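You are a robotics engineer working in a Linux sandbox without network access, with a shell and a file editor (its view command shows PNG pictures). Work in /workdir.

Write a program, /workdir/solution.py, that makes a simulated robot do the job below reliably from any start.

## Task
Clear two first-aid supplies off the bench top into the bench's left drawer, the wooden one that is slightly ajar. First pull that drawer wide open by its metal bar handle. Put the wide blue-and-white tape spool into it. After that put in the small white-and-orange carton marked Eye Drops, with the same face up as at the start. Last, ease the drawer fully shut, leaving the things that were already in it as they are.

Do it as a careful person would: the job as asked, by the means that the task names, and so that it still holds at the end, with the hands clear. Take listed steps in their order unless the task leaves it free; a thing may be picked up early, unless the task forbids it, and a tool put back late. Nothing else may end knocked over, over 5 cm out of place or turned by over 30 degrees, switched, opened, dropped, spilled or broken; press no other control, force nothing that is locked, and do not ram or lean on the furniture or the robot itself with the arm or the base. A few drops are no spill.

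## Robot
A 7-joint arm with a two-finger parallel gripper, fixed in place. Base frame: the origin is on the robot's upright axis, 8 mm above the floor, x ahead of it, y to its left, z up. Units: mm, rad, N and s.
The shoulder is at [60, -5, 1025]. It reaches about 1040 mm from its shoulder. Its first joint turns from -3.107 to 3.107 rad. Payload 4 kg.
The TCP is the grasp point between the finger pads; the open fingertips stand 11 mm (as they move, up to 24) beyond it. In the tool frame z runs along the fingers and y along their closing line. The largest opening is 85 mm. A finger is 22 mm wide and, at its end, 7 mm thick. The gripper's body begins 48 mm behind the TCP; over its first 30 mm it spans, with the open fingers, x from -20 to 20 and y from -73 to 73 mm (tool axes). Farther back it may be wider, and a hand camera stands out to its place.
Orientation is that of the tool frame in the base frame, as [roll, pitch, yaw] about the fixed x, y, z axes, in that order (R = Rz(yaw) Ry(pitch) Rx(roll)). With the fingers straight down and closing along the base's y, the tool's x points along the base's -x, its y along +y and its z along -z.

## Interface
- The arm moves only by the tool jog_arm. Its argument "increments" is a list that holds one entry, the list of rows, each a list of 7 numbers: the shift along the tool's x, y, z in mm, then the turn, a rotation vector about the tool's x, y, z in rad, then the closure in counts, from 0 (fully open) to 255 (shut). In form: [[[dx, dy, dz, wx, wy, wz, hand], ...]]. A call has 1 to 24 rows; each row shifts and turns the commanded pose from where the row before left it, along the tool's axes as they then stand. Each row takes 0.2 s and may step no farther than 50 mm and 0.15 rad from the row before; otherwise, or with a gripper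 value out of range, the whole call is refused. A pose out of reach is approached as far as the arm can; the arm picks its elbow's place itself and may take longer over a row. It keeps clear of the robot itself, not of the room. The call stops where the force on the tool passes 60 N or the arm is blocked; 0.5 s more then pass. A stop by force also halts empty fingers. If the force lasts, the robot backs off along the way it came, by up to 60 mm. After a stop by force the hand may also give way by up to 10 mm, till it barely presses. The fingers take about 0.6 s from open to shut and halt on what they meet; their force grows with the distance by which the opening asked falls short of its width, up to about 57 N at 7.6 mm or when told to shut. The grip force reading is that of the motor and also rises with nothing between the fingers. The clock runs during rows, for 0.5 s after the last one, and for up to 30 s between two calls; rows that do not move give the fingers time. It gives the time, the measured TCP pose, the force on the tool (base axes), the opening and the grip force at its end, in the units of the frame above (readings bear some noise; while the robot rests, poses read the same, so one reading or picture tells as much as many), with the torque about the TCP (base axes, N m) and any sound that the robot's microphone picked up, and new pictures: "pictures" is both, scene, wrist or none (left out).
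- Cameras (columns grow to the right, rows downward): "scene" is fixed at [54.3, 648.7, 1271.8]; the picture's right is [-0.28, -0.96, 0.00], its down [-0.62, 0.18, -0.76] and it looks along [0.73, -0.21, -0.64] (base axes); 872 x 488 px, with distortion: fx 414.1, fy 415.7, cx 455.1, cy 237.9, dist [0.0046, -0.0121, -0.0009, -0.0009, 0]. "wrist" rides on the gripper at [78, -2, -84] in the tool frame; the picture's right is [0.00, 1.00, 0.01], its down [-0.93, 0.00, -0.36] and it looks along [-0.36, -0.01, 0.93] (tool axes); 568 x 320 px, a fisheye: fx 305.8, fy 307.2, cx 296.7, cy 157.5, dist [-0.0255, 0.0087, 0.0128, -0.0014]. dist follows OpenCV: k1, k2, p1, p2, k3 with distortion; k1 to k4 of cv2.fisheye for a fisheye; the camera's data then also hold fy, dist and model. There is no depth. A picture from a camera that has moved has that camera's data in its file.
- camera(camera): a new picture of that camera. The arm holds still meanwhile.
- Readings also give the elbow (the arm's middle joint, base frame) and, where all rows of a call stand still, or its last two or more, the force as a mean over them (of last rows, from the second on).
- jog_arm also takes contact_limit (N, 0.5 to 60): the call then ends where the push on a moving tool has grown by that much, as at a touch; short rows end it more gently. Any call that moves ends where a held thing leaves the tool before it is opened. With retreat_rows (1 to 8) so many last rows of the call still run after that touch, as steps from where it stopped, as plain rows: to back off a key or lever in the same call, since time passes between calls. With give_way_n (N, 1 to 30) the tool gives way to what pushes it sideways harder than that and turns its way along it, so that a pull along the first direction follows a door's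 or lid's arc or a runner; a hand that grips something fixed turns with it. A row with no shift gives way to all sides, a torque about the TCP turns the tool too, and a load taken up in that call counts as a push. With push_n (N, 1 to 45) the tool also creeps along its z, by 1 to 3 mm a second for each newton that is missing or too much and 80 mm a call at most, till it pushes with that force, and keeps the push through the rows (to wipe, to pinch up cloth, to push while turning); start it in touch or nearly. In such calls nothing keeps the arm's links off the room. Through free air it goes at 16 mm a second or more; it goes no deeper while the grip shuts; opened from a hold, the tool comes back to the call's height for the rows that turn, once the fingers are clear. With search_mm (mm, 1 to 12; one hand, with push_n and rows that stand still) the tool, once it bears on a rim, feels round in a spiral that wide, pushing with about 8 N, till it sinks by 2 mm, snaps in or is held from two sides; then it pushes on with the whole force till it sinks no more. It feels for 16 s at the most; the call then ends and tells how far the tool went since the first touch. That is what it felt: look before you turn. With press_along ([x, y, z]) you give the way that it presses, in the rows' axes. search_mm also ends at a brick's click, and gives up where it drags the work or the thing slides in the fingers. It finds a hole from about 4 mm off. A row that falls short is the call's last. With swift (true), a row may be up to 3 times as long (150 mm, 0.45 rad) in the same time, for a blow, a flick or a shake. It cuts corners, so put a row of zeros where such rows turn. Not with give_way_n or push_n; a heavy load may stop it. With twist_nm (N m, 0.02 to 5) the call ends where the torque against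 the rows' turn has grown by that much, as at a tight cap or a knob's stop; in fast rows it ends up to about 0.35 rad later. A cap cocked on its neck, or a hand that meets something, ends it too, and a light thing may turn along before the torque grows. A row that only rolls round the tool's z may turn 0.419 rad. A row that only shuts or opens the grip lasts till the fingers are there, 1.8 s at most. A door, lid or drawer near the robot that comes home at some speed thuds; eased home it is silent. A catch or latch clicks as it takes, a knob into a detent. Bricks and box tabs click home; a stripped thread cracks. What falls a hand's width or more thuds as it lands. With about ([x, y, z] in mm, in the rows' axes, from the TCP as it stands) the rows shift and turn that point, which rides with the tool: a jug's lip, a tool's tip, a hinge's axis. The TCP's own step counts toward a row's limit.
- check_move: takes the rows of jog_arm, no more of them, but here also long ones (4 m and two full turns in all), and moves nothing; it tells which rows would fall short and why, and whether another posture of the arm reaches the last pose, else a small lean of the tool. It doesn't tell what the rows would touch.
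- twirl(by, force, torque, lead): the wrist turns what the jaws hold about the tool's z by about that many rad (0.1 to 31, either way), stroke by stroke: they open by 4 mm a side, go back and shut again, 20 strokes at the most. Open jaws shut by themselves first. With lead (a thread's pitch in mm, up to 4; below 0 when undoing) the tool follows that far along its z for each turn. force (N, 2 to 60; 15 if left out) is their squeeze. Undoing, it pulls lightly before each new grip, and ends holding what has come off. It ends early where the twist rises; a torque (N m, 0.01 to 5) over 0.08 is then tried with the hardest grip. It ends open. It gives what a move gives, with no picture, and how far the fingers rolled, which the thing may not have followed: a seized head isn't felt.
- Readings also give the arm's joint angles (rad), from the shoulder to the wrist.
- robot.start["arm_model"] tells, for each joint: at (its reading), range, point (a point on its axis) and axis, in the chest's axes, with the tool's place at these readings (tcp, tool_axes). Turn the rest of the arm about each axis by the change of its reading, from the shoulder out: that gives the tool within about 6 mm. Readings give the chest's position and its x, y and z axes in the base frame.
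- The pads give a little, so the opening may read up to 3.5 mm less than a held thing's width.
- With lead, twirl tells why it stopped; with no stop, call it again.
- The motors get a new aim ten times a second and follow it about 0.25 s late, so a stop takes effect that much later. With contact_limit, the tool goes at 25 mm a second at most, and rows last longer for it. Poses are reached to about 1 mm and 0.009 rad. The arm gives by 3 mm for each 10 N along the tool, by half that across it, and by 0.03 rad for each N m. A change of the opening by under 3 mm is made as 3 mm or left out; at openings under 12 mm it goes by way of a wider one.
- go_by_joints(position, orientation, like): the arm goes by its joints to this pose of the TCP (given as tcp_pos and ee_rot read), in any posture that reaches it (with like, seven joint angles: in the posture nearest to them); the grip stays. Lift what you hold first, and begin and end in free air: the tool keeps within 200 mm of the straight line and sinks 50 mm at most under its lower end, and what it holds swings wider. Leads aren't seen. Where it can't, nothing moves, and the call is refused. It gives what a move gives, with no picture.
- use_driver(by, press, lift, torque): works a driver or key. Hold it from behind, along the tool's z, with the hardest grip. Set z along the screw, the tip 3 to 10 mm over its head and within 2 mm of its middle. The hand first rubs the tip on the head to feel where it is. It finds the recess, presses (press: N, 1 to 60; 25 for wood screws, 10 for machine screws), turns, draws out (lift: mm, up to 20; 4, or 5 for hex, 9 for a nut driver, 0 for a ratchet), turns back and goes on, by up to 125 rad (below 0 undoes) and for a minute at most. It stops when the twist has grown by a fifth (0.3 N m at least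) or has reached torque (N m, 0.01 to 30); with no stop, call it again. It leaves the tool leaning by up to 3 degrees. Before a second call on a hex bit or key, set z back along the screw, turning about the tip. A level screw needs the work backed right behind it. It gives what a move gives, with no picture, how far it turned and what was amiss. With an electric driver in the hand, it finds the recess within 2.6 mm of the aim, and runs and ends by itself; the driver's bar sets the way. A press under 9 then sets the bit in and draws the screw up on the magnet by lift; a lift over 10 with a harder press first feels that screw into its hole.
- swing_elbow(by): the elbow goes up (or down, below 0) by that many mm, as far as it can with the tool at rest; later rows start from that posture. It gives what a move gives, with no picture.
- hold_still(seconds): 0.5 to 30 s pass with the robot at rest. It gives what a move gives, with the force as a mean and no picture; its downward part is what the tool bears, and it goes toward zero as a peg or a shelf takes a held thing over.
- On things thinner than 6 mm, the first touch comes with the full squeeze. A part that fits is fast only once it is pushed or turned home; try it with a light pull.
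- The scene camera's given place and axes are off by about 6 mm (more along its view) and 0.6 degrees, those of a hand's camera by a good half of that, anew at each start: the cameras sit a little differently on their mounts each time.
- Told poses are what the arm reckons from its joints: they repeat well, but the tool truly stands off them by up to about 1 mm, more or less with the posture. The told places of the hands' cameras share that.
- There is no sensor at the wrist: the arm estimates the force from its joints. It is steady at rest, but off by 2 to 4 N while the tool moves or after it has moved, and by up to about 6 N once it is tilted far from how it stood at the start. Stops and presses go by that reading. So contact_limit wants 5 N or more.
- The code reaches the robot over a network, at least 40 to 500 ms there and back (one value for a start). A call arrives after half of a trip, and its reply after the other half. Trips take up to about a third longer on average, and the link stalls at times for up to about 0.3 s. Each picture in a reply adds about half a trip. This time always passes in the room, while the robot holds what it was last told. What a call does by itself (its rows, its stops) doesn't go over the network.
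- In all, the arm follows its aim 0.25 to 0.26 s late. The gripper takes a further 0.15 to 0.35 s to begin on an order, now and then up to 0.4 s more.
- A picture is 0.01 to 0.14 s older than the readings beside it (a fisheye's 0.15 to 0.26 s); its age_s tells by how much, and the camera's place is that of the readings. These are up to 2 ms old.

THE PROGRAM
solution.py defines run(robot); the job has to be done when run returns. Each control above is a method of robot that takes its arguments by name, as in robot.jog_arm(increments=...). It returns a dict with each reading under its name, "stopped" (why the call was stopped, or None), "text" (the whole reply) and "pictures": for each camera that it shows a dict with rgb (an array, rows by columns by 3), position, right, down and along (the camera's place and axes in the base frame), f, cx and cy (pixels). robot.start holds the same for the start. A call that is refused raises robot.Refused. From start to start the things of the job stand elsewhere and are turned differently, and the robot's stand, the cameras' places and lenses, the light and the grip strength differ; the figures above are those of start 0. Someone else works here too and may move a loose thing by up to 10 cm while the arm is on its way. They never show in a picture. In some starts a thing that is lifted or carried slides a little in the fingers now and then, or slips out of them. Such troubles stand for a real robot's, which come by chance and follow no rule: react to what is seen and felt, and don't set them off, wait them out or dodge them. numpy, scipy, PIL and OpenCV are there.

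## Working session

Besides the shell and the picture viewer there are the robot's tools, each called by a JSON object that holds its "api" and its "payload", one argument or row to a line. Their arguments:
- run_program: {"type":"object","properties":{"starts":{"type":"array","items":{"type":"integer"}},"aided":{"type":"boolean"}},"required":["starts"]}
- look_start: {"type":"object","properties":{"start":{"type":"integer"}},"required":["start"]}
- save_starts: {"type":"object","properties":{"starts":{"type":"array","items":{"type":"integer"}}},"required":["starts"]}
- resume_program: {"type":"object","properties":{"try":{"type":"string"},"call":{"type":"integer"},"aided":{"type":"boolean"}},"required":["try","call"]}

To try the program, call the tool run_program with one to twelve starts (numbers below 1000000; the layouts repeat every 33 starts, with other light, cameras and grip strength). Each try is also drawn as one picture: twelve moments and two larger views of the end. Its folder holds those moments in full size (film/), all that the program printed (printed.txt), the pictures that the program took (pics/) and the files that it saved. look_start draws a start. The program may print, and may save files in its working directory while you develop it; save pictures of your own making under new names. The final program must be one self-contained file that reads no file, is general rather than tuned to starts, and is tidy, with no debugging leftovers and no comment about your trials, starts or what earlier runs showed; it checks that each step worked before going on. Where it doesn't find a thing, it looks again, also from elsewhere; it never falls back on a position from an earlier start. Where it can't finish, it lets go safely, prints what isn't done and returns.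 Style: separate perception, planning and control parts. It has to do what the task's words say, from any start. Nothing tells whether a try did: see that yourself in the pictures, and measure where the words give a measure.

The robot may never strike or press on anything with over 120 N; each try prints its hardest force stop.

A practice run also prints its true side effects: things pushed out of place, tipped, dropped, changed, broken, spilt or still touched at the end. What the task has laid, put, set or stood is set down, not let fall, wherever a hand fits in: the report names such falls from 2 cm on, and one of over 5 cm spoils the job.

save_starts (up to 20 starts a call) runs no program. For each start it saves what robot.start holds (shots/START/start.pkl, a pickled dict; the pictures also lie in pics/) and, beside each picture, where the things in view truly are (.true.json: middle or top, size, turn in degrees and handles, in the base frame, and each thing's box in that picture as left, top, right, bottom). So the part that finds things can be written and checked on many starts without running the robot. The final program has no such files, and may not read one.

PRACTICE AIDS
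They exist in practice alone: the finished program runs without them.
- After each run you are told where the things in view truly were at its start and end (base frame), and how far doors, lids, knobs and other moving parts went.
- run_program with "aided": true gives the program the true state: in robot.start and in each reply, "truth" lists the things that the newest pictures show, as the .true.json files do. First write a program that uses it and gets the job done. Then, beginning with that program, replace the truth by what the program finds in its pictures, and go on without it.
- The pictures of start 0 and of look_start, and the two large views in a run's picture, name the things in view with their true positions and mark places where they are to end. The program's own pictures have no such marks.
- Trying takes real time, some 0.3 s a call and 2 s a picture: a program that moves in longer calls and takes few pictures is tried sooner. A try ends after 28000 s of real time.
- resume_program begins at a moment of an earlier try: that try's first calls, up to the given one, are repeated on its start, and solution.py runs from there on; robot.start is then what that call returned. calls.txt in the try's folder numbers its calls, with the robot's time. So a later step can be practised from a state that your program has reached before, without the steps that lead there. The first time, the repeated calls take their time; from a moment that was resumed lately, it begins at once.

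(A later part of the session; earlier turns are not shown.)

```bash
cd /workdir/dev && cat p3_plan.py p3b_plan.py
```

```text
# ---------------------------------------------------------------------------
# Planning: reach, viewpoints and the hold on the handle
# ---------------------------------------------------------------------------

STAND = np.array([[-130.0, -155.0, 670.0], [165.0, 215.0, 745.0]])   # the plate under the arm
BAR_IN_PADS = 8.0         # a held bar lies this far beyond the TCP, to keep the tips off the drawer
BAR_AT_TIPS = 29.5        # and this far when the shut fingers press on it
BAR_OPENING = 28.0
STEEP_SLOPE = 43 * DEG    # from higher up, the bar shows against the floor instead of the wood
LOW_SLOPE = 33 * DEG      # flat enough for the hand to pass under the bench top
FLAT_SLOPE = 16 * DEG     # the flattest that keeps the wrist off the robot's stand
LONGEST_PULL = 330.0


def wrist_distance(position, axes):
    return np.linalg.norm(position - WRIST_TO_TCP * axes[:, 2] - SHOULDER, axis=-1)


def reachable(position, axes, spare=0.0):
    distance = wrist_distance(position, axes)
    return (distance > WRIST_REACH[0] + spare) & (distance < WRIST_REACH[1] - spare)


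def upper_arm_lean(position, axes):
    """How far the upper arm leans forward with the elbow up; below zero the arm folds over backward."""
    wrist = position - WRIST_TO_TCP * axes[:, 2] - SHOULDER
    span = np.linalg.norm(wrist)
    return (np.arctan2(wrist @ level(bearing(position - SHOULDER)), wrist[2])
            - np.arccos((UPPER_ARM ** 2 + span ** 2 - FOREARM ** 2) / (2 * UPPER_ARM * span)))


def within_reach(position, axes):
    """This position, drawn level toward the robot as far as the arm's length asks for."""
    inward = -level(bearing(position - SHOULDER))
    nearer = position + np.arange(0.0, 200.0, 5.0)[:, None] * inward
    return nearer[np.argmax(wrist_distance(nearer, axes) < WRIST_REACH[1])]


def stand_clearance(position, axes):
    """The distance from the hand's axis to the robot's own stand."""
    points = position - np.linspace(0, WRIST_TO_TCP, 8)[:, None] * axes[:, 2]
    return float(np.linalg.norm(points - np.clip(points, *STAND), axis=1).min())


def roll_from_arm(position, axes):
    """The bearing of the camera's side, counted from the way that the arm points."""
    return wrap(bearing(axes[:, 0]) - bearing(position - SHOULDER))


def viewing_pose(mount, eye, target):
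    """A tool pose that puts the camera near `eye` with `target` in the clear part of its picture."""
    place, tilt = mount
    outward = bearing(eye - SHOULDER)
    for back in sorted(range(-200, 500, 20), key=abs):
        for turn in np.array([0, 30, -30, 60, -60, 90, -90]) * DEG:
            spot = eye - back * level(outward)
            sight = target - spot
            lean = tilt - 4 * DEG + np.arctan2(sight @ level(outward + turn), -sight[2])
            axes = tool_axes(outward + turn, min(lean, 65 * DEG))
            position = spot - axes @ place
            if reachable(position, axes, spare=15) and upper_arm_lean(position, axes) > 3 * DEG:
                return position, axes
    raise Failure("no viewpoint is within reach")


@dataclass
class BarHold:
    """A way to hold the bar: the camera's side along it, a swing along it, the slope when open."""
    bench: Bench
    sign: int
    swing: float
    open_slope: float
    ahead: float = BAR_IN_PADS

    def pose(self, bar, slope, back=0.0):
        """The tool pose, sloping down by `slope`, that stands `back` short of holding the bar."""
        z = self.bench.inward * np.cos(slope) - UP * np.sin(slope)
        x = self.bench.left * self.sign
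        axes = np.column_stack([x, np.cross(z, x), z]) @ Rotation.from_euler("y", self.swing).as_matrix()
        return bar - (self.ahead + back) * axes[:, 2], axes

    def slope(self, pulled):
        return float(np.interp(pulled, [40.0, 220.0], [LOW_SLOPE, self.open_slope]))


def plan_bar_hold(bench, bar):
    """The hold that leaves the arm most room over the drawer's whole travel."""
    def cost(hold):
        poses = [hold.pose(bar - pulled * bench.inward, hold.slope(pulled), back)
                 for pulled, back in ((-50, 0), (0, 70), (100, 0), (200, 0),
                                      (LONGEST_PULL - 15, 0), (LONGEST_PULL - 15, 35))]
        distances = [wrist_distance(*pose) for pose in poses]
        return (max(0, 380 - min(distances)) + 2 * max(0, max(distances) - 680)
                + 2 * max(0, 110 - min(stand_clearance(*pose) for pose in poses))
                + 2 * max(0, max(abs(roll_from_arm(*pose)) for pose in poses) / DEG - 90)
                + 0.6 * abs(hold.swing) / DEG + 0.5 * abs(hold.open_slope / DEG - 55))

    return min((BarHold(bench, sign, swing * DEG, slope * DEG) for sign in (1, -1)
                for swing in (-30, -20, -10, 0, 10, 20, 30) for slope in (50, 55, 60)), key=cost)


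# ---------------------------------------------------------------------------
# Planning: grasps and places
# ---------------------------------------------------------------------------

HAND_BOXES = [((-20, 20), (-70, 70), (-100, -48)),      # knuckles
              ((-38, 38), (-45, 45), (-150, -78)),      # palm
              ((-57, -38), (-25, 25), (-125, -88)),     # cable box
              ((38, 105), (-30, 30), (-122, -80)),      # camera
              ((-48, 80), (-48, 48), (-170, -145)),     # flange
              ((-48, 48), (-48, 48), (-350, -170))]     # wrist
TIP_CLEARANCE = 5.0       # between the fingertips and what the item stands on
GRIP_HEIGHT = 18.0        # where the pads' middle line meets the item's axis
CLUTTER_HEIGHT = 38.0     # lower parts of the hand have to keep off other things
CARRY_HEIGHT = 50.0       # of an item's foot over the bench top
APPROACH_GAP = 24.0       # how much wider than the item the fingers come down
RELEASE_GAP = 8.0         # and how much wider they let go
GOOD_MARGIN = 14.0
LEAST_MARGIN = -5.0       # the maps draw things and walls a little larger than they are
MOST_ROLL = 105 * DEG
LEANS = np.array(sorted(range(-28, 65, 4), key=abs)) * DEG
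TIPPING_LEANS = (60 * DEG, -30 * DEG)


@dataclass
class Grasp:
    """A hold on an item at rest. A tipping hold goes over to the other tipping lean before it lets go."""
    item: Item
    heading: float
    lean: float = 0.0
    tipping: bool = False

    @property
    def width(self):
        return float(np.ptp(self.item.outline() @ level(self.heading + np.pi / 2)))

    def pose(self, foot):
        """The tool's pose when the item's foot is at that place."""
        axes = tool_axes(self.heading, self.lean)
        height, beyond = self.item.height / 2, 0.0
        if not self.tipping:
            height = max(height, GRIP_HEIGHT)
            beyond = (GRIP_HEIGHT - TIP_CLEARANCE - PAD_HALF_WIDTH * abs(np.sin(self.lean))) / np.cos(self.lean)
        return foot + height * UP + (beyond - fingertip(self.width)) * axes[:, 2], axes

    def hand(self, gap):
        """Points on the hand's edges, from the item's foot, with the fingers `gap` wider than the item."""
        opening = min(self.width + gap, FULL_OPENING)
        tip, half = fingertip(opening), opening / 2
        backs = [((-PAD_HALF_WIDTH, PAD_HALF_WIDTH), (-half - 13, half + 13), (tip - PAD_LENGTH, tip - 7))]
        edges = [np.linspace(a, b, 12) for box in finger_boxes(opening) + backs + HAND_BOXES
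                 for a, b in combinations(box_corners(box), 2) if np.count_nonzero(a != b) == 1]
        position, axes = self.pose(np.zeros(3))
        return np.concatenate(edges) @ axes.T + position

    def roll(self, feet):
        """How far the hand is turned from the way that the arm points, with the item at these places."""
        return np.abs(wrap(self.heading - np.arctan2(feet[..., 1] - SHOULDER[1], feet[..., 0] - SHOULDER[0])))

    def reaches(self, feet, bench, spare):
        """Whether the arm can hold the item at these places and at carrying height over them."""
        lifted = feet * [1, 1, 0] + (bench.top + CARRY_HEIGHT) * UP
        return (reachable(*self.pose(feet), spare) & reachable(*self.pose(lifted), spare)
                & (self.roll(feet) < MOST_ROLL))

    def moved(self, foot, heading, lean):
        """The same hold after the hand has taken the item elsewhere."""
        turn = tool_axes(heading, lean) @ tool_axes(self.heading, self.lean).T
        return Grasp(replace(self.item, foot=foot, axes=turn @ self.item.axes), heading, lean, self.tipping)


def plain_grasps(item):
    """Holds from above, each with its cost; fingers that close a little askew turn the item straight."""
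    if item.model.name == "spool" and abs(item.axes[2, 2]) > 0.5:
        return [(Grasp(item, bearing(item.foot - SHOULDER) + turn * DEG), 0.0) for turn in range(-90, 91, 15)]
    square = [Grasp(item, bearing(sign * axis)) for axis in item.axes.T if abs(axis[2]) < 0.5 for sign in (1, -1)]
    return [(grasp.moved(item.foot, grasp.heading + skew * DEG, 0.0), 0.4 * grasp.width + 3 * abs(skew))
            for grasp in square for skew in (0, -12, 12, -24, 24)]


def tipping_grasps(item):
    """The holds that bring a toppled item's top up, or halfway if it lies on it."""
    if item.upright:
        return []
    top = item.axes @ item.top
    if top[2] < -0.5:
        side = item.axes[:, 2 if abs(item.top[1]) > 0.5 else 1]
        faces = [side, -side]
    else:
        faces = [top, -top] if item.model.name == "spool" else [top]
    return [Grasp(item, bearing(sign * face), lean, tipping=True)
            for face in faces for sign, lean in zip((-1, 1), TIPPING_LEANS)]


def wall_margins(surface, hand, feet):
    """How far the hand stays from a drawer's walls and the bench top, with the item at these places."""
    bench, area = surface.bench, surface.area
    if not surface.sunken:
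        return np.inf
    low = hand[hand[:, 2] < bench.top - area.floor + 12]
    depths, sides = low @ bench.inward, low @ bench.left
    depth, side = bench.depth(feet), bench.side(feet)
    return np.minimum.reduce([depth + depths.min() - area.front, area.back - depth - depths.max(),
                              side + sides.min() - area.right, area.left - side - sides.max()])


def plan_grasp(item, surface):
    """A hold that rights the item if there is one, else the most upright one that keeps off other things."""
    room = surface.room(without=item)

    def possible(grasp):
        return (grasp.reaches(item.foot, surface.bench, spare=5)
                and wall_margins(surface, grasp.hand(APPROACH_GAP), item.foot) > LEAST_MARGIN)

    def margin(grasp):
        hand = grasp.hand(APPROACH_GAP)
        return sample(room, surface.cell_of(item.foot + hand[hand[:, 2] < CLUTTER_HEIGHT])).min()

    tipping = [grasp for grasp in tipping_grasps(item)
               if not surface.sunken and possible(grasp) and margin(grasp) > 5]
    if tipping:
        return max(tipping, key=margin)
    options = []
    for upright, cost in plain_grasps(item):
        grasp = next(filter(possible, (replace(upright, lean=lean) for lean in LEANS)), None)
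        if grasp:
            cost += (abs(grasp.lean) + 0.05 * grasp.roll(item.foot)) / DEG + 4 * max(0.0, 10 - margin(grasp))
            options.append((cost, grasp))
    if not options:
        raise OutOfReach(f"the hand cannot get at the {item.model.name}")
    return min(options, key=itemgetter(0))[1]


def place_margins(grasp, gap, surface, room):
    """For each cell, the room round hand and item with its foot there; none at all where out of reach."""
    hand, corners = grasp.hand(gap), grasp.item.outline()
    rim = np.linspace(corners, np.roll(corners, 1, 0), 12).reshape(-1, 3)
    cells = np.round(surface.cells(np.concatenate([hand[hand[:, 2] < CLUTTER_HEIGHT], rim]))).astype(int)
    reach = np.abs(cells).max()
    footprint = np.zeros((2 * reach + 1,) * 2, np.uint8)
    footprint[cells[:, 1] + reach, cells[:, 0] + reach] = 1
    margins = np.minimum(cv2.erode(room, footprint), wall_margins(surface, hand, surface.points))
    return np.where(grasp.reaches(surface.points, surface.bench, spare=20), margins, -np.inf)


def plan_place(grasp, surface, room, near, enough):
    """The hold as it lets go at a place close to `near` with `enough` room, and the room that is left.

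    A place on the bench top has to suit the next hold on the item as well.
    """
    lean = sum(TIPPING_LEANS) - grasp.lean if grasp.tipping else grasp.lean
    way = np.linalg.norm(surface.points - near, axis=-1)
    options = []
    for heading in surface.bench.yaw + np.arange(0, 360, 15) * DEG:
        release = grasp.moved(near, heading, lean)
        margins = place_margins(release, RELEASE_GAP, surface, room)
        if not surface.sunken:
            following = tipping_grasps(release.item) or [Grasp(release.item, heading)]
            margins = np.minimum(margins, np.max([place_margins(hold, APPROACH_GAP, surface, room)
                                                  for hold in following], axis=0))
        scores = (np.minimum(margins, enough) + 0.1 * np.minimum(margins, 2 * enough)
                  - enough * way / 3000 - 0.6 * release.roll(surface.points))
        cell = np.unravel_index(np.argmax(scores), scores.shape)
        options.append((scores[cell], grasp.moved(surface.points[cell], heading, lean), float(margins[cell])))
    return max(options, key=itemgetter(0))[1:]


def plan_drawer_place(grasp, inside, fallen):
    """A place in the drawer, by preference not where the item has lain `fallen`.

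    The spool leaves the best place for the carton, which is larger.
    """
    item, kept = grasp.item, None
    if item.model.name == "spool":
        model = carton_model()
        carton = Grasp(Item(model, item.foot, np.eye(3), 1.1 * model.usual_size, UP), 0.0)
        kept = plan_place(carton, inside, inside.room(), item.foot, GOOD_MARGIN)[0].item
    room = inside.room(besides=kept)
    if fallen:
        room[(inside.cover(fallen, 20.0) > 0) & (room > 0)] /= 10
    return plan_place(grasp, inside, room, item.foot, GOOD_MARGIN)


def plan_move(item, surface, top, inside, fallen):
    """The hold as it takes an item off `surface` and as it lets go.

    The item goes into the drawer if it lies upright on the bench top and the hold fits in
    there; otherwise it goes to a handy place on the bench top, to be taken anew.
    """
    grasp = plan_grasp(item, surface)
    if item.upright and not surface.sunken:
        release, margin = plan_drawer_place(grasp, inside, fallen)
        if margin > (0.75 * GOOD_MARGIN if grasp.lean else LEAST_MARGIN):
            return grasp, release
    handy = top.bench.point(0, (inside.area.left + inside.area.right) / 2)
    release, margin = plan_place(grasp, top, top.room(without=item), handy, 3 * GOOD_MARGIN)
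    if margin < 0:
        raise Failure(f"no free place for the {item.model.name} is within reach")
    return grasp, release
```

```bash
cd /workdir/dev && cat p0_head.py p4_arm.py p5_drawer.py
```

```text
"""Puts the tape spool and the eye drop carton into the bench's left drawer.

The file has four parts: geometry, perception (pictures to positions), planning
(positions to poses) and control (poses to calls, and the job itself).
Lengths are in mm, angles in rad, forces in N.
"""
from copy import copy
from dataclasses import dataclass, replace
from itertools import combinations, product
from operator import itemgetter

import cv2
import numpy as np
from scipy import ndimage, optimize
from scipy.spatial.transform import Rotation

UP = np.array([0.0, 0.0, 1.0])
DEG = np.pi / 180

SHOULDER = np.array([60.0, 0.0, 1025.0])
UPPER_ARM, FOREARM, WRIST_TO_TCP = 420.8, 314.3, 309.5
WRIST_REACH = (275.0, 718.0)
FULL_OPENING = 85.0
PAD_HALF_WIDTH = 11.0
PAD_THICKNESS = 7.5
PAD_LENGTH = 38.0


class Failure(Exception):
    """A step of the job could not be done."""


class OutOfReach(Failure):
    """There is no hold on an item where it lies."""


# ---------------------------------------------------------------------------
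# Geometry
# ---------------------------------------------------------------------------

def unit(vector):
    vector = np.asarray(vector, float)
    return vector / np.linalg.norm(vector, axis=-1, keepdims=True)


def level(angle):
    """The horizontal unit vector with this bearing."""
    return np.array([np.cos(angle), np.sin(angle), 0.0])


def bearing(vector):
    return float(np.arctan2(vector[1], vector[0]))


def wrap(angle, period=2 * np.pi):
    return (angle + period / 2) % period - period / 2


def at_height(point, z):
    return np.array([point[0], point[1], z], float)


def spin(angle):
    """The matrix of a turn about the upright axis."""
    return np.column_stack([level(angle), level(angle + np.pi / 2), UP])


def tool_axes(heading, lean):
    """Fingers down, leaning forward along `heading`, which is also the camera's side."""
    z = level(heading) * np.sin(lean) - UP * np.cos(lean)
    x = level(heading) * np.cos(lean) + UP * np.sin(lean)
    return np.column_stack([x, np.cross(z, x), z])


def fingertip(opening):
    """How far the fingertips stand beyond the TCP; they swing on 57 mm links."""
    return float(np.sqrt(57.0 ** 2 - (opening / 2 - 5.0) ** 2) - 32.0)


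def finger_boxes(opening):
    """Pads and finger links as ((x0, x1), (y0, y1), (z0, z1)) in the tool frame."""
    tip, half = fingertip(opening), opening / 2
    root = tip - PAD_LENGTH
    boxes = []
    for side in (-1, 1):
        boxes.append(((-PAD_HALF_WIDTH, PAD_HALF_WIDTH),
                      (side * half, side * (half + PAD_THICKNESS)), (root, tip)))
        boxes.append(((-20, 20), (side * half, side * (half + 32)), (root - 30, root)))
    return boxes


def box_corners(box):
    return np.array([[x, y, z] for x in box[0] for y in box[1] for z in box[2]], float)


def sample(image, pixels):
    """Bilinear values of an image at (column, row) positions."""
    where = [pixels[..., 1], pixels[..., 0]]
    if image.ndim == 2:
        return ndimage.map_coordinates(image, where, order=1, mode="nearest")
    return np.stack([sample(image[..., c], pixels) for c in range(image.shape[2])], -1)


def blur(image, sigma):
    return cv2.GaussianBlur(image.astype(np.float32), (0, 0), sigma)


def disc(radius):
    return cv2.getStructuringElement(cv2.MORPH_ELLIPSE, (2 * radius + 1,) * 2)


class View:
    """A picture with its camera model; `hidden` marks where the fingers cover it."""

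    def __init__(self, picture):
        self.rgb = np.asarray(picture["rgb"], np.float32)
        self.position = np.array(picture["position"], float)
        self.axes = np.array([picture[k] for k in ("right", "down", "along")], float)
        self.focal = np.array([picture["f"], picture.get("fy", picture["f"])], float)
        self.centre = np.array([picture["cx"], picture["cy"]], float)
        self.fisheye = picture.get("model") == "fisheye"
        self.dist = np.array(picture.get("dist", np.zeros(5)), float)
        self.hidden = np.zeros(self.rgb.shape[:2], np.uint8)
        self.log = np.log(blur(self.rgb, 0.6) + 6.0)

    def project(self, points):
        """Pixels of base-frame points; those that the lens can't show land far outside."""
        x, y, z = np.moveaxis((np.asarray(points, float) - self.position) @ self.axes.T, -1, 0)
        k, radius = self.dist, np.hypot(x, y) + 1e-9
        angle = np.arctan2(radius, z)
        if self.fisheye:
            gain = angle * np.polyval([k[3], k[2], k[1], k[0], 1], angle ** 2) / radius
            flat, shown = np.stack([x * gain, y * gain], -1), angle < 1.4
        else:
            gain = np.tan(np.minimum(angle, 1.0)) / radius
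            a, b = x * gain, y * gain
            r2 = a * a + b * b
            gain = np.polyval([k[4], k[1], k[0], 1], r2)
            flat = np.stack([a * gain + 2 * k[2] * a * b + k[3] * (r2 + 2 * a * a),
                             b * gain + 2 * k[3] * a * b + k[2] * (r2 + 2 * b * b)], -1)
            shown = angle < 1.0
        return np.where(np.asarray(shown)[..., None], flat * self.focal + self.centre, -1e4)

    def rays(self, pixels):
        """Unit directions in the base frame of a list of pixels."""
        flat = ((np.asarray(pixels, float) - self.centre) / self.focal).reshape(-1, 1, 2)
        undistort = cv2.fisheye.undistortPoints if self.fisheye else cv2.undistortPoints
        flat = undistort(flat, np.eye(3), self.dist).reshape(-1, 2)
        return unit(np.column_stack([flat, np.ones(len(flat))]) @ self.axes)

    def hide(self, corners, margin=7):
        """Marks the picture of a convex body as hidden."""
        pixels = self.project(corners)
        pixels = pixels[pixels[:, 0] > -5e3]
        if len(pixels) >= 3:
            outline = cv2.convexHull(np.round(pixels).astype(np.int32))
            cv2.fillConvexPoly(self.hidden, outline, 1)
            cv2.polylines(self.hidden, [outline], True, 1, 2 * margin + 1)

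    def without(self, mask):
        """The same view with these pixels hidden too."""
        view = copy(self)
        view.hidden = self.hidden | mask
        return view

    def shows(self, pixels):
        rows, columns = self.hidden.shape
        u, v = np.round(pixels[..., 0]).astype(int), np.round(pixels[..., 1]).astype(int)
        inside = (u >= 2) & (u < columns - 2) & (v >= 2) & (v < rows - 2)
        return inside & (self.hidden[np.clip(v, 0, rows - 1), np.clip(u, 0, columns - 1)] == 0)

    def rectify(self, points):
        """The log colours at a grid of points, and which of them are in sight."""
        pixels = self.project(points).astype(np.float32)
        colours = cv2.remap(self.log, pixels[..., 0], pixels[..., 1], cv2.INTER_LINEAR,
                            borderMode=cv2.BORDER_REPLICATE)
        return colours, self.shows(pixels)


@dataclass
class Bench:
    """The bench's frame: depth counts inward from the stone top's front edge, side to the left."""
    yaw: float
    offset: float
    top: float

    @property
    def inward(self):
        return level(self.yaw)

    @property
    def left(self):
        return level(self.yaw + np.pi / 2)

    def point(self, depth, side, height=0.0):
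        depth, side, height = (np.asarray(v, float)[..., None] for v in (depth, side, height))
        return (self.offset + depth) * self.inward + side * self.left + (self.top + height) * UP

    def depth(self, points):
        return np.asarray(points) @ self.inward - self.offset

    def side(self, points):
        return np.asarray(points) @ self.left


# ---------------------------------------------------------------------------
# Control: the arm
# ---------------------------------------------------------------------------

class Arm:
    """Moves in base-frame poses, grips and takes pictures."""

    ROW_TIME = 0.2
    ROWS_PER_CALL = 24
    GIVE = 0.15           # mm for each N across the tool

    def __init__(self, robot):
        self.robot = robot
        self.reading = robot.start
        self.closure = 0
        self.camera_shift = np.zeros(3)
        camera = self.view()
        along = self.axes.T @ camera.axes[2]
        self.mount = self.axes.T @ (camera.position - self.position), np.arctan2(-along[0], along[2])

    @property
    def position(self):
        return np.array(self.reading["tcp_pos"], float)

    @property
    def axes(self):
        return Rotation.from_euler("xyz", self.reading["ee_rot"]).as_matrix()

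    @property
    def force(self):
        return np.array(self.reading["ft_force"], float)

    @property
    def opening(self):
        return float(self.reading["grip_width"])

    @property
    def squeeze(self):
        return float(self.reading["grip_force"])

    def view(self, camera="wrist"):
        view = View(self.robot.camera(camera=camera)["pictures"][camera])
        if camera == "wrist":
            view.position += self.axes @ self.camera_shift
            for box in finger_boxes(self.opening):
                view.hide(box_corners(box) @ self.axes.T + self.position, margin=12)
        return view

    def rows_to(self, position, axes, speed):
        """Rows of a straight move from where the tool stands."""
        turn = Rotation.from_matrix(self.axes.T @ axes).as_rotvec()
        way = self.axes.T @ (position - self.position)
        count = int(np.ceil(max(np.linalg.norm(way) / (speed * self.ROW_TIME),
                                np.linalg.norm(turn) / 0.12, 1)))
        steps = Rotation.from_rotvec(np.outer(np.arange(count) / count, turn)).inv().apply(way / count)
        return [[*map(float, step), *map(float, turn / count), self.closure] for step in steps]

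    def jog(self, rows, **options):
        """Runs rows; tells whether they all ran without a stop."""
        for first in range(0, len(rows), self.ROWS_PER_CALL):
            self.reading = self.robot.jog_arm(increments=[rows[first:first + self.ROWS_PER_CALL]], **options)
            if self.reading["stopped"]:
                return False
        return True

    def rest(self, rows=1):
        return self.jog([[0.0] * 6 + [self.closure]] * rows)

    def move(self, position, axes=None, speed=200.0, **options):
        """A straight move; tells whether it ran without a stop."""
        return self.jog(self.rows_to(position, self.axes if axes is None else axes, speed), **options)

    def is_at(self, position, axes, slack):
        turn = Rotation.from_matrix(self.axes.T @ axes).magnitude()
        return np.linalg.norm(position - self.position) < slack and turn < 0.012 * slack

    def go(self, position, axes=None, speed=200.0, slack=4.0):
        """A move through free air that turns the hand the way that its last joint allows."""
        axes = self.axes if axes is None else axes
        turn = (wrap(bearing(position - SHOULDER) - bearing(self.position - SHOULDER))
                + roll_from_arm(position, axes) - roll_from_arm(self.position, self.axes))
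        if abs(turn) > 130 * DEG and not np.allclose(axes, self.axes, atol=0.3):
            if not self.move((position + self.position) / 2, spin(turn / 2) @ self.axes, speed):
                return False
        for attempt in range(3):
            if not self.move(position, axes, speed / (1 + attempt)) and not self.only_lagging():
                return False
            if self.is_at(position, axes, slack):
                return True
            self.rest()
        return self.is_at(position, axes, slack + 3.0)

    def only_lagging(self):
        """Whether the last call ended as blocked though the tool meets nothing."""
        return "blocked" in self.reading["stopped"] and np.linalg.norm(self.force) < 10

    def unwind(self, position, axes):
        """Goes to a pose high above the bench by the joints, ending with the elbow up."""
        posture = [bearing(position - SHOULDER), 0.5, 0.0, 1.5, 0.0, 1.0, -roll_from_arm(position, axes)]
        try:
            self.reading = self.robot.go_by_joints(
                position=position.tolist(), like=[float(angle) for angle in posture],
                orientation=Rotation.from_matrix(axes).as_euler("xyz").tolist())
        except self.robot.Refused:
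            return self.go(position, axes)
        return self.is_at(position, axes, 8.0)

    def grip(self, opening):
        self.closure = int(round(255 * (1 - np.clip(opening / FULL_OPENING, 0, 1))))
        self.rest()


# ---------------------------------------------------------------------------
# Control: the job
# ---------------------------------------------------------------------------

WIDE_OPEN = 230.0         # the least pull that counts as wide open
CREEP = 7.0               # mm a second, toward a stop or a surface
EASING = 1.0              # mm a second, as the drawer comes home
TRAVEL_HEIGHT = 130.0     # of the empty hand over the bench top
TOUCH_FORCE = 1.2         # the grip force that tells of a first touch
HOLDING_FORCE = 3.5       # and of a thing that is held
GRIP_DEPTH = 3.7          # the opening asked lies this far under the item's width
MOST_MOVES = 12           # for one item, with those that fail
SURVEYS = [(180, (100, -100, -300)), (320, (-450, -150, 150)), (60, (220, 0, -220, -440))]   # depth, sides


class Job:
    """The steps of the job, each with its checks."""

    def __init__(self, robot):
        self.arm = Arm(robot)
        self.bench = None
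        self.bar = None           # the middle of the handle's bar as first found
        self.hold = None
        self.pulled = 0.0         # how far the drawer stands out from there
        self.drag = 0.0           # the force that moves the drawer
        self.top = None           # the newest map of the bench top
        self.inside = None        # and of the drawer's floor, without the item in hand

    def reach(self, position, axes=None, speed=200.0, slack=4.0):
        if not self.arm.go(position, axes, speed, slack):
            raise Failure(f"the hand did not get to {np.round(position).tolist()}")

    def rise(self):
        """Lifts the hand clear of everything, drawing it in where the arm is stretched."""
        arm, height = self.arm, self.bench.top + TRAVEL_HEIGHT
        if arm.position[2] < height - 10:
            arm.move(at_height(arm.position, max(arm.position[2], height - 40)), speed=120)
            self.reach(within_reach(at_height(arm.position, height), arm.axes), slack=10.0)

    def travel(self, position, axes):
        """Takes the hand to a pose by way of the free air over the bench top, where the arm unwinds."""
        self.rise()
        height = max(position[2], self.bench.top + TRAVEL_HEIGHT)
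        if not self.arm.unwind(within_reach(at_height(position, height), axes), axes):
            raise Failure("the hand was held up on its way")
        self.reach(position, axes)

    def look(self, eye, target, direct=True):
        (self.reach if direct else self.travel)(*viewing_pose(self.arm.mount, eye, target))
        self.arm.rest()
        return self.arm.view()

    # -- the bench and the drawer

    def find_bench(self):
        """Measures the bench's frame; returns the side coordinate of its left end."""
        arm = self.arm
        arm.grip(FULL_OPENING)
        height = arm.position[2] + 40
        for turn in np.array([0, 0, 50, -100]) * DEG:
            views = [arm.view("scene"), arm.view()]
            for guess in guess_benches(views)[:2]:
                side = np.clip(left_end(views, guess) - 420, *(guess.side(SHOULDER) + np.array([-560, 560])))
                height = max(height, guess.top + 240)
                eyes = [at_height(guess.point(depth, side), height + 120) for depth in (-190, 40, 190)]
                edge = guess.point(0, side)
                arm.unwind(*viewing_pose(arm.mount, eyes[1], edge))
                self.calibrate_camera(guess.point(260, side), height + 120)
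                close = [self.look(eye, (edge + at_height(eye, edge[2])) / 2) for eye in eyes[::-1]]
                self.bench = fit_bench(close)
                if self.bench:
                    return self.follow_edge(close)
            outward = bearing(arm.position - SHOULDER) + turn
            arm.unwind(at_height(SHOULDER + 500 * level(outward), height), tool_axes(outward, 35 * DEG))
        raise Failure("the bench was not found")

    def follow_edge(self, views):
        """Looks further left along the front edge till it is seen to end."""
        bench = self.bench
        end = left_end(views, bench)
        for _ in range(3):
            views = views + [self.look(bench.point(-20, end - 60, 380), bench.point(20, end - 30))]
            end, before = left_end(views, bench), end
            if end - before < 50:
                break
        return end

    def calibrate_camera(self, spot, height):
        """Finds the hand camera's true seat from the fingers, seen against the bare bench top."""
        arm = self.arm
        view = self.look(at_height(spot, height), spot + 120 * level(bearing(spot - SHOULDER)))
        arm.camera_shift += camera_shift(view, arm.position, arm.axes, arm.opening)

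    def sight_bar(self, near, slope, back):
        """Looks at the bar from `back` short of holding it; returns the camera's place and the ray."""
        position, axes = self.hold.pose(near, slope, back)
        place, tilt = self.arm.mount
        aside = np.tan(tilt) * (self.hold.ahead + back - place[2]) - place[0]
        self.reach(position + aside * axes[:, 0], axes)
        self.arm.rest()
        view = self.arm.view()
        return view.position, find_bar(view, self.bench, near)

    def find_handle(self, end):
        """Finds the first bar handle from the bench's left end."""
        bench = self.bench
        for slope, from_end in product((STEEP_SLOPE, LOW_SLOPE), (390, 290, 480, 190)):
            near = bench.point(-45, end - from_end, -0.145 * bench.top)
            self.hold = plan_bar_hold(bench, near)
            above, axes = self.hold.pose(near, slope, 170)
            self.reach(at_height(above, max(bench.top + 120, min(self.arm.position[2], bench.top + 200))), axes)
            eye, ray = self.sight_bar(near, slope, 170)
            if ray is None:
                continue
            near = eye + ray * ((near - eye) @ bench.inward) / (ray @ bench.inward)
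            sights = [self.sight_bar(near, angle, 100) for angle in (STEEP_SLOPE, FLAT_SLOPE, LOW_SLOPE)]
            sights = [(eye, ray)] + [sight for sight in sights if sight[1] is not None]
            if len(sights) >= 3:
                bar, miss = meeting_point(*zip(*sights))
                if miss < 6 and -110 < bench.depth(bar) < 10:
                    self.bar = bar
                    return
            self.reach(*self.hold.pose(near, slope, 170))
        raise Failure("the drawer's handle was not found")

    def bar_pose(self, pulled, back=0.0):
        return self.hold.pose(self.bar - pulled * self.bench.inward, self.hold.slope(pulled), back)

    def sight_drawer(self):
        """Corrects how far the drawer stands out by a look at its handle."""
        inward = self.bench.inward
        self.reach(*self.bar_pose(self.pulled, back=100))
        self.arm.grip(FULL_OPENING)
        slope = min(self.hold.slope(self.pulled), STEEP_SLOPE)
        eye, ray = self.sight_bar(self.bar - self.pulled * inward, slope, 100)
        if ray is not None:
            point, miss = meeting_point([eye, self.bar], [ray, inward])
            if miss < 10:
                self.pulled = float((self.bar - point) @ inward)

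    def take_handle(self):
        arm = self.arm
        arm.grip(BAR_OPENING)
        self.reach(*self.bar_pose(self.pulled, back=35), slack=2.0)
        if not arm.move(*self.bar_pose(self.pulled), speed=25, contact_limit=12):
            raise Failure("the fingers met something short of the handle")
        arm.grip(0)
        if not 5 < arm.opening < 18:
            raise Failure("the fingers did not close on the handle")

    def leave_handle(self):
        arm = self.arm
        arm.grip(BAR_OPENING)
        arm.move(arm.position - 35 * arm.axes[:, 2], speed=60)

    def work_handle(self, action):
        """Takes the handle, does something with it and lets go; after a failure, looks and tries again."""
        for _ in range(4):
            try:
                self.take_handle()
                return action()
            except Failure as failure:
                print(f"Trying again: {failure}.")
            finally:
                self.leave_handle()
            self.sight_drawer()
        raise Failure("the drawer could not be moved by its handle")

    def slide_drawer(self, goal, speed, limit):
        """Slides the drawer; tells whether it got there before the force rose by `limit`."""
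        arm, inward = self.arm, self.bench.inward
        (start, start_axes), (end, end_axes) = self.bar_pose(self.pulled), self.bar_pose(goal)
        gripped = arm.opening > 4
        relief = arm.GIVE * (arm.force - (arm.force @ inward) * inward) if gripped else 0.0
        free = arm.move(arm.position + end - start + relief, end_axes @ start_axes.T @ arm.axes, speed,
                        contact_limit=limit)
        self.pulled = float((self.bar - arm.position - self.hold.ahead * arm.axes[:, 2]) @ inward)
        if gripped and arm.opening < 4:
            raise Failure("the handle slipped out of the fingers")
        return free

    def resistance(self, way):
        """The force against pulling the drawer out (way 1) or pushing it in (way -1)."""
        return max(way * self.arm.force @ self.bench.inward, 0.0)

    def slide_along(self, goal):
        """Slides the drawer over a stretch that has no stop, and notes its drag."""
        way, stage, limit = np.sign(goal - self.pulled), 35.0, 55.0
        for _ in range(8):
            if way * (goal - self.pulled) < 15:
                return
            if not self.slide_drawer(self.pulled + way * min(stage, abs(goal - self.pulled)), 25, limit):
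                break
            stage, limit, self.drag = 100.0, 20.0, self.resistance(way)
        raise Failure("the drawer sticks")

    def creep_to_stop(self, beyond, speed):
        """Creeps on with the drawer till it stands at a stop, which has to come before `beyond`."""
        way = np.sign(beyond - self.pulled)
        for _ in range(20):
            before = self.pulled
            limit = float(np.clip(self.drag + 12 - self.resistance(way), 8, 55))
            free = self.slide_drawer(before + way * 4.5 * speed, speed, limit)
            if way * (self.pulled - before) < 1.5 and (not free or self.resistance(way) > self.drag + 8):
                return
            if way * (self.pulled - beyond) > 0:
                break
        raise Failure("the drawer did not come to a stop")

    def pull_out(self):
        if self.pulled < WIDE_OPEN:
            self.slide_along(WIDE_OPEN + 20)
        self.creep_to_stop(LONGEST_PULL + 30, CREEP)

    def open_drawer(self):
        """Pulls the drawer out to its stop, and takes the hand up over it."""
        self.find_handle(self.find_bench())
        self.work_handle(self.pull_out)
        self.rise()
        self.arm.grip(FULL_OPENING)
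        middle = self.bench.point(-self.pulled / 2, self.bench.side(self.bar))
        position, axes = viewing_pose(self.arm.mount, middle + 340 * UP, middle)
        self.arm.go(position)
        self.arm.unwind(position, axes)

    def push_home(self, flush):
        """Presses on the bar with the tips of the shut fingers till the drawer goes no further."""
        self.hold = replace(self.hold, ahead=BAR_AT_TIPS)
        self.pulled += 30
        self.reach(*self.hold.pose(self.bar - self.pulled * self.bench.inward, FLAT_SLOPE), speed=100, slack=2.0)
        self.arm.grip(0)
        self.slide_drawer(flush + 7, CREEP, min(self.drag + 12, 55))
        self.creep_to_stop(flush - 15, EASING)

    def shut_drawer(self):
        """Slides the drawer in by its handle, eases it home, and sees that it stays there."""
        flush = self.bench.depth(self.bar) + 10       # a shut drawer's bar lies about under the top's rim
        self.arm.grip(BAR_OPENING)
        self.travel(*self.bar_pose(self.pulled, back=35))
        self.work_handle(lambda: self.slide_along(flush + 25))
        for _ in range(3):
            self.push_home(flush)
            self.sight_drawer()
            if self.pulled < flush + 7:
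                return
            self.drag += 8
        raise Failure("the drawer stops short of shut")
```

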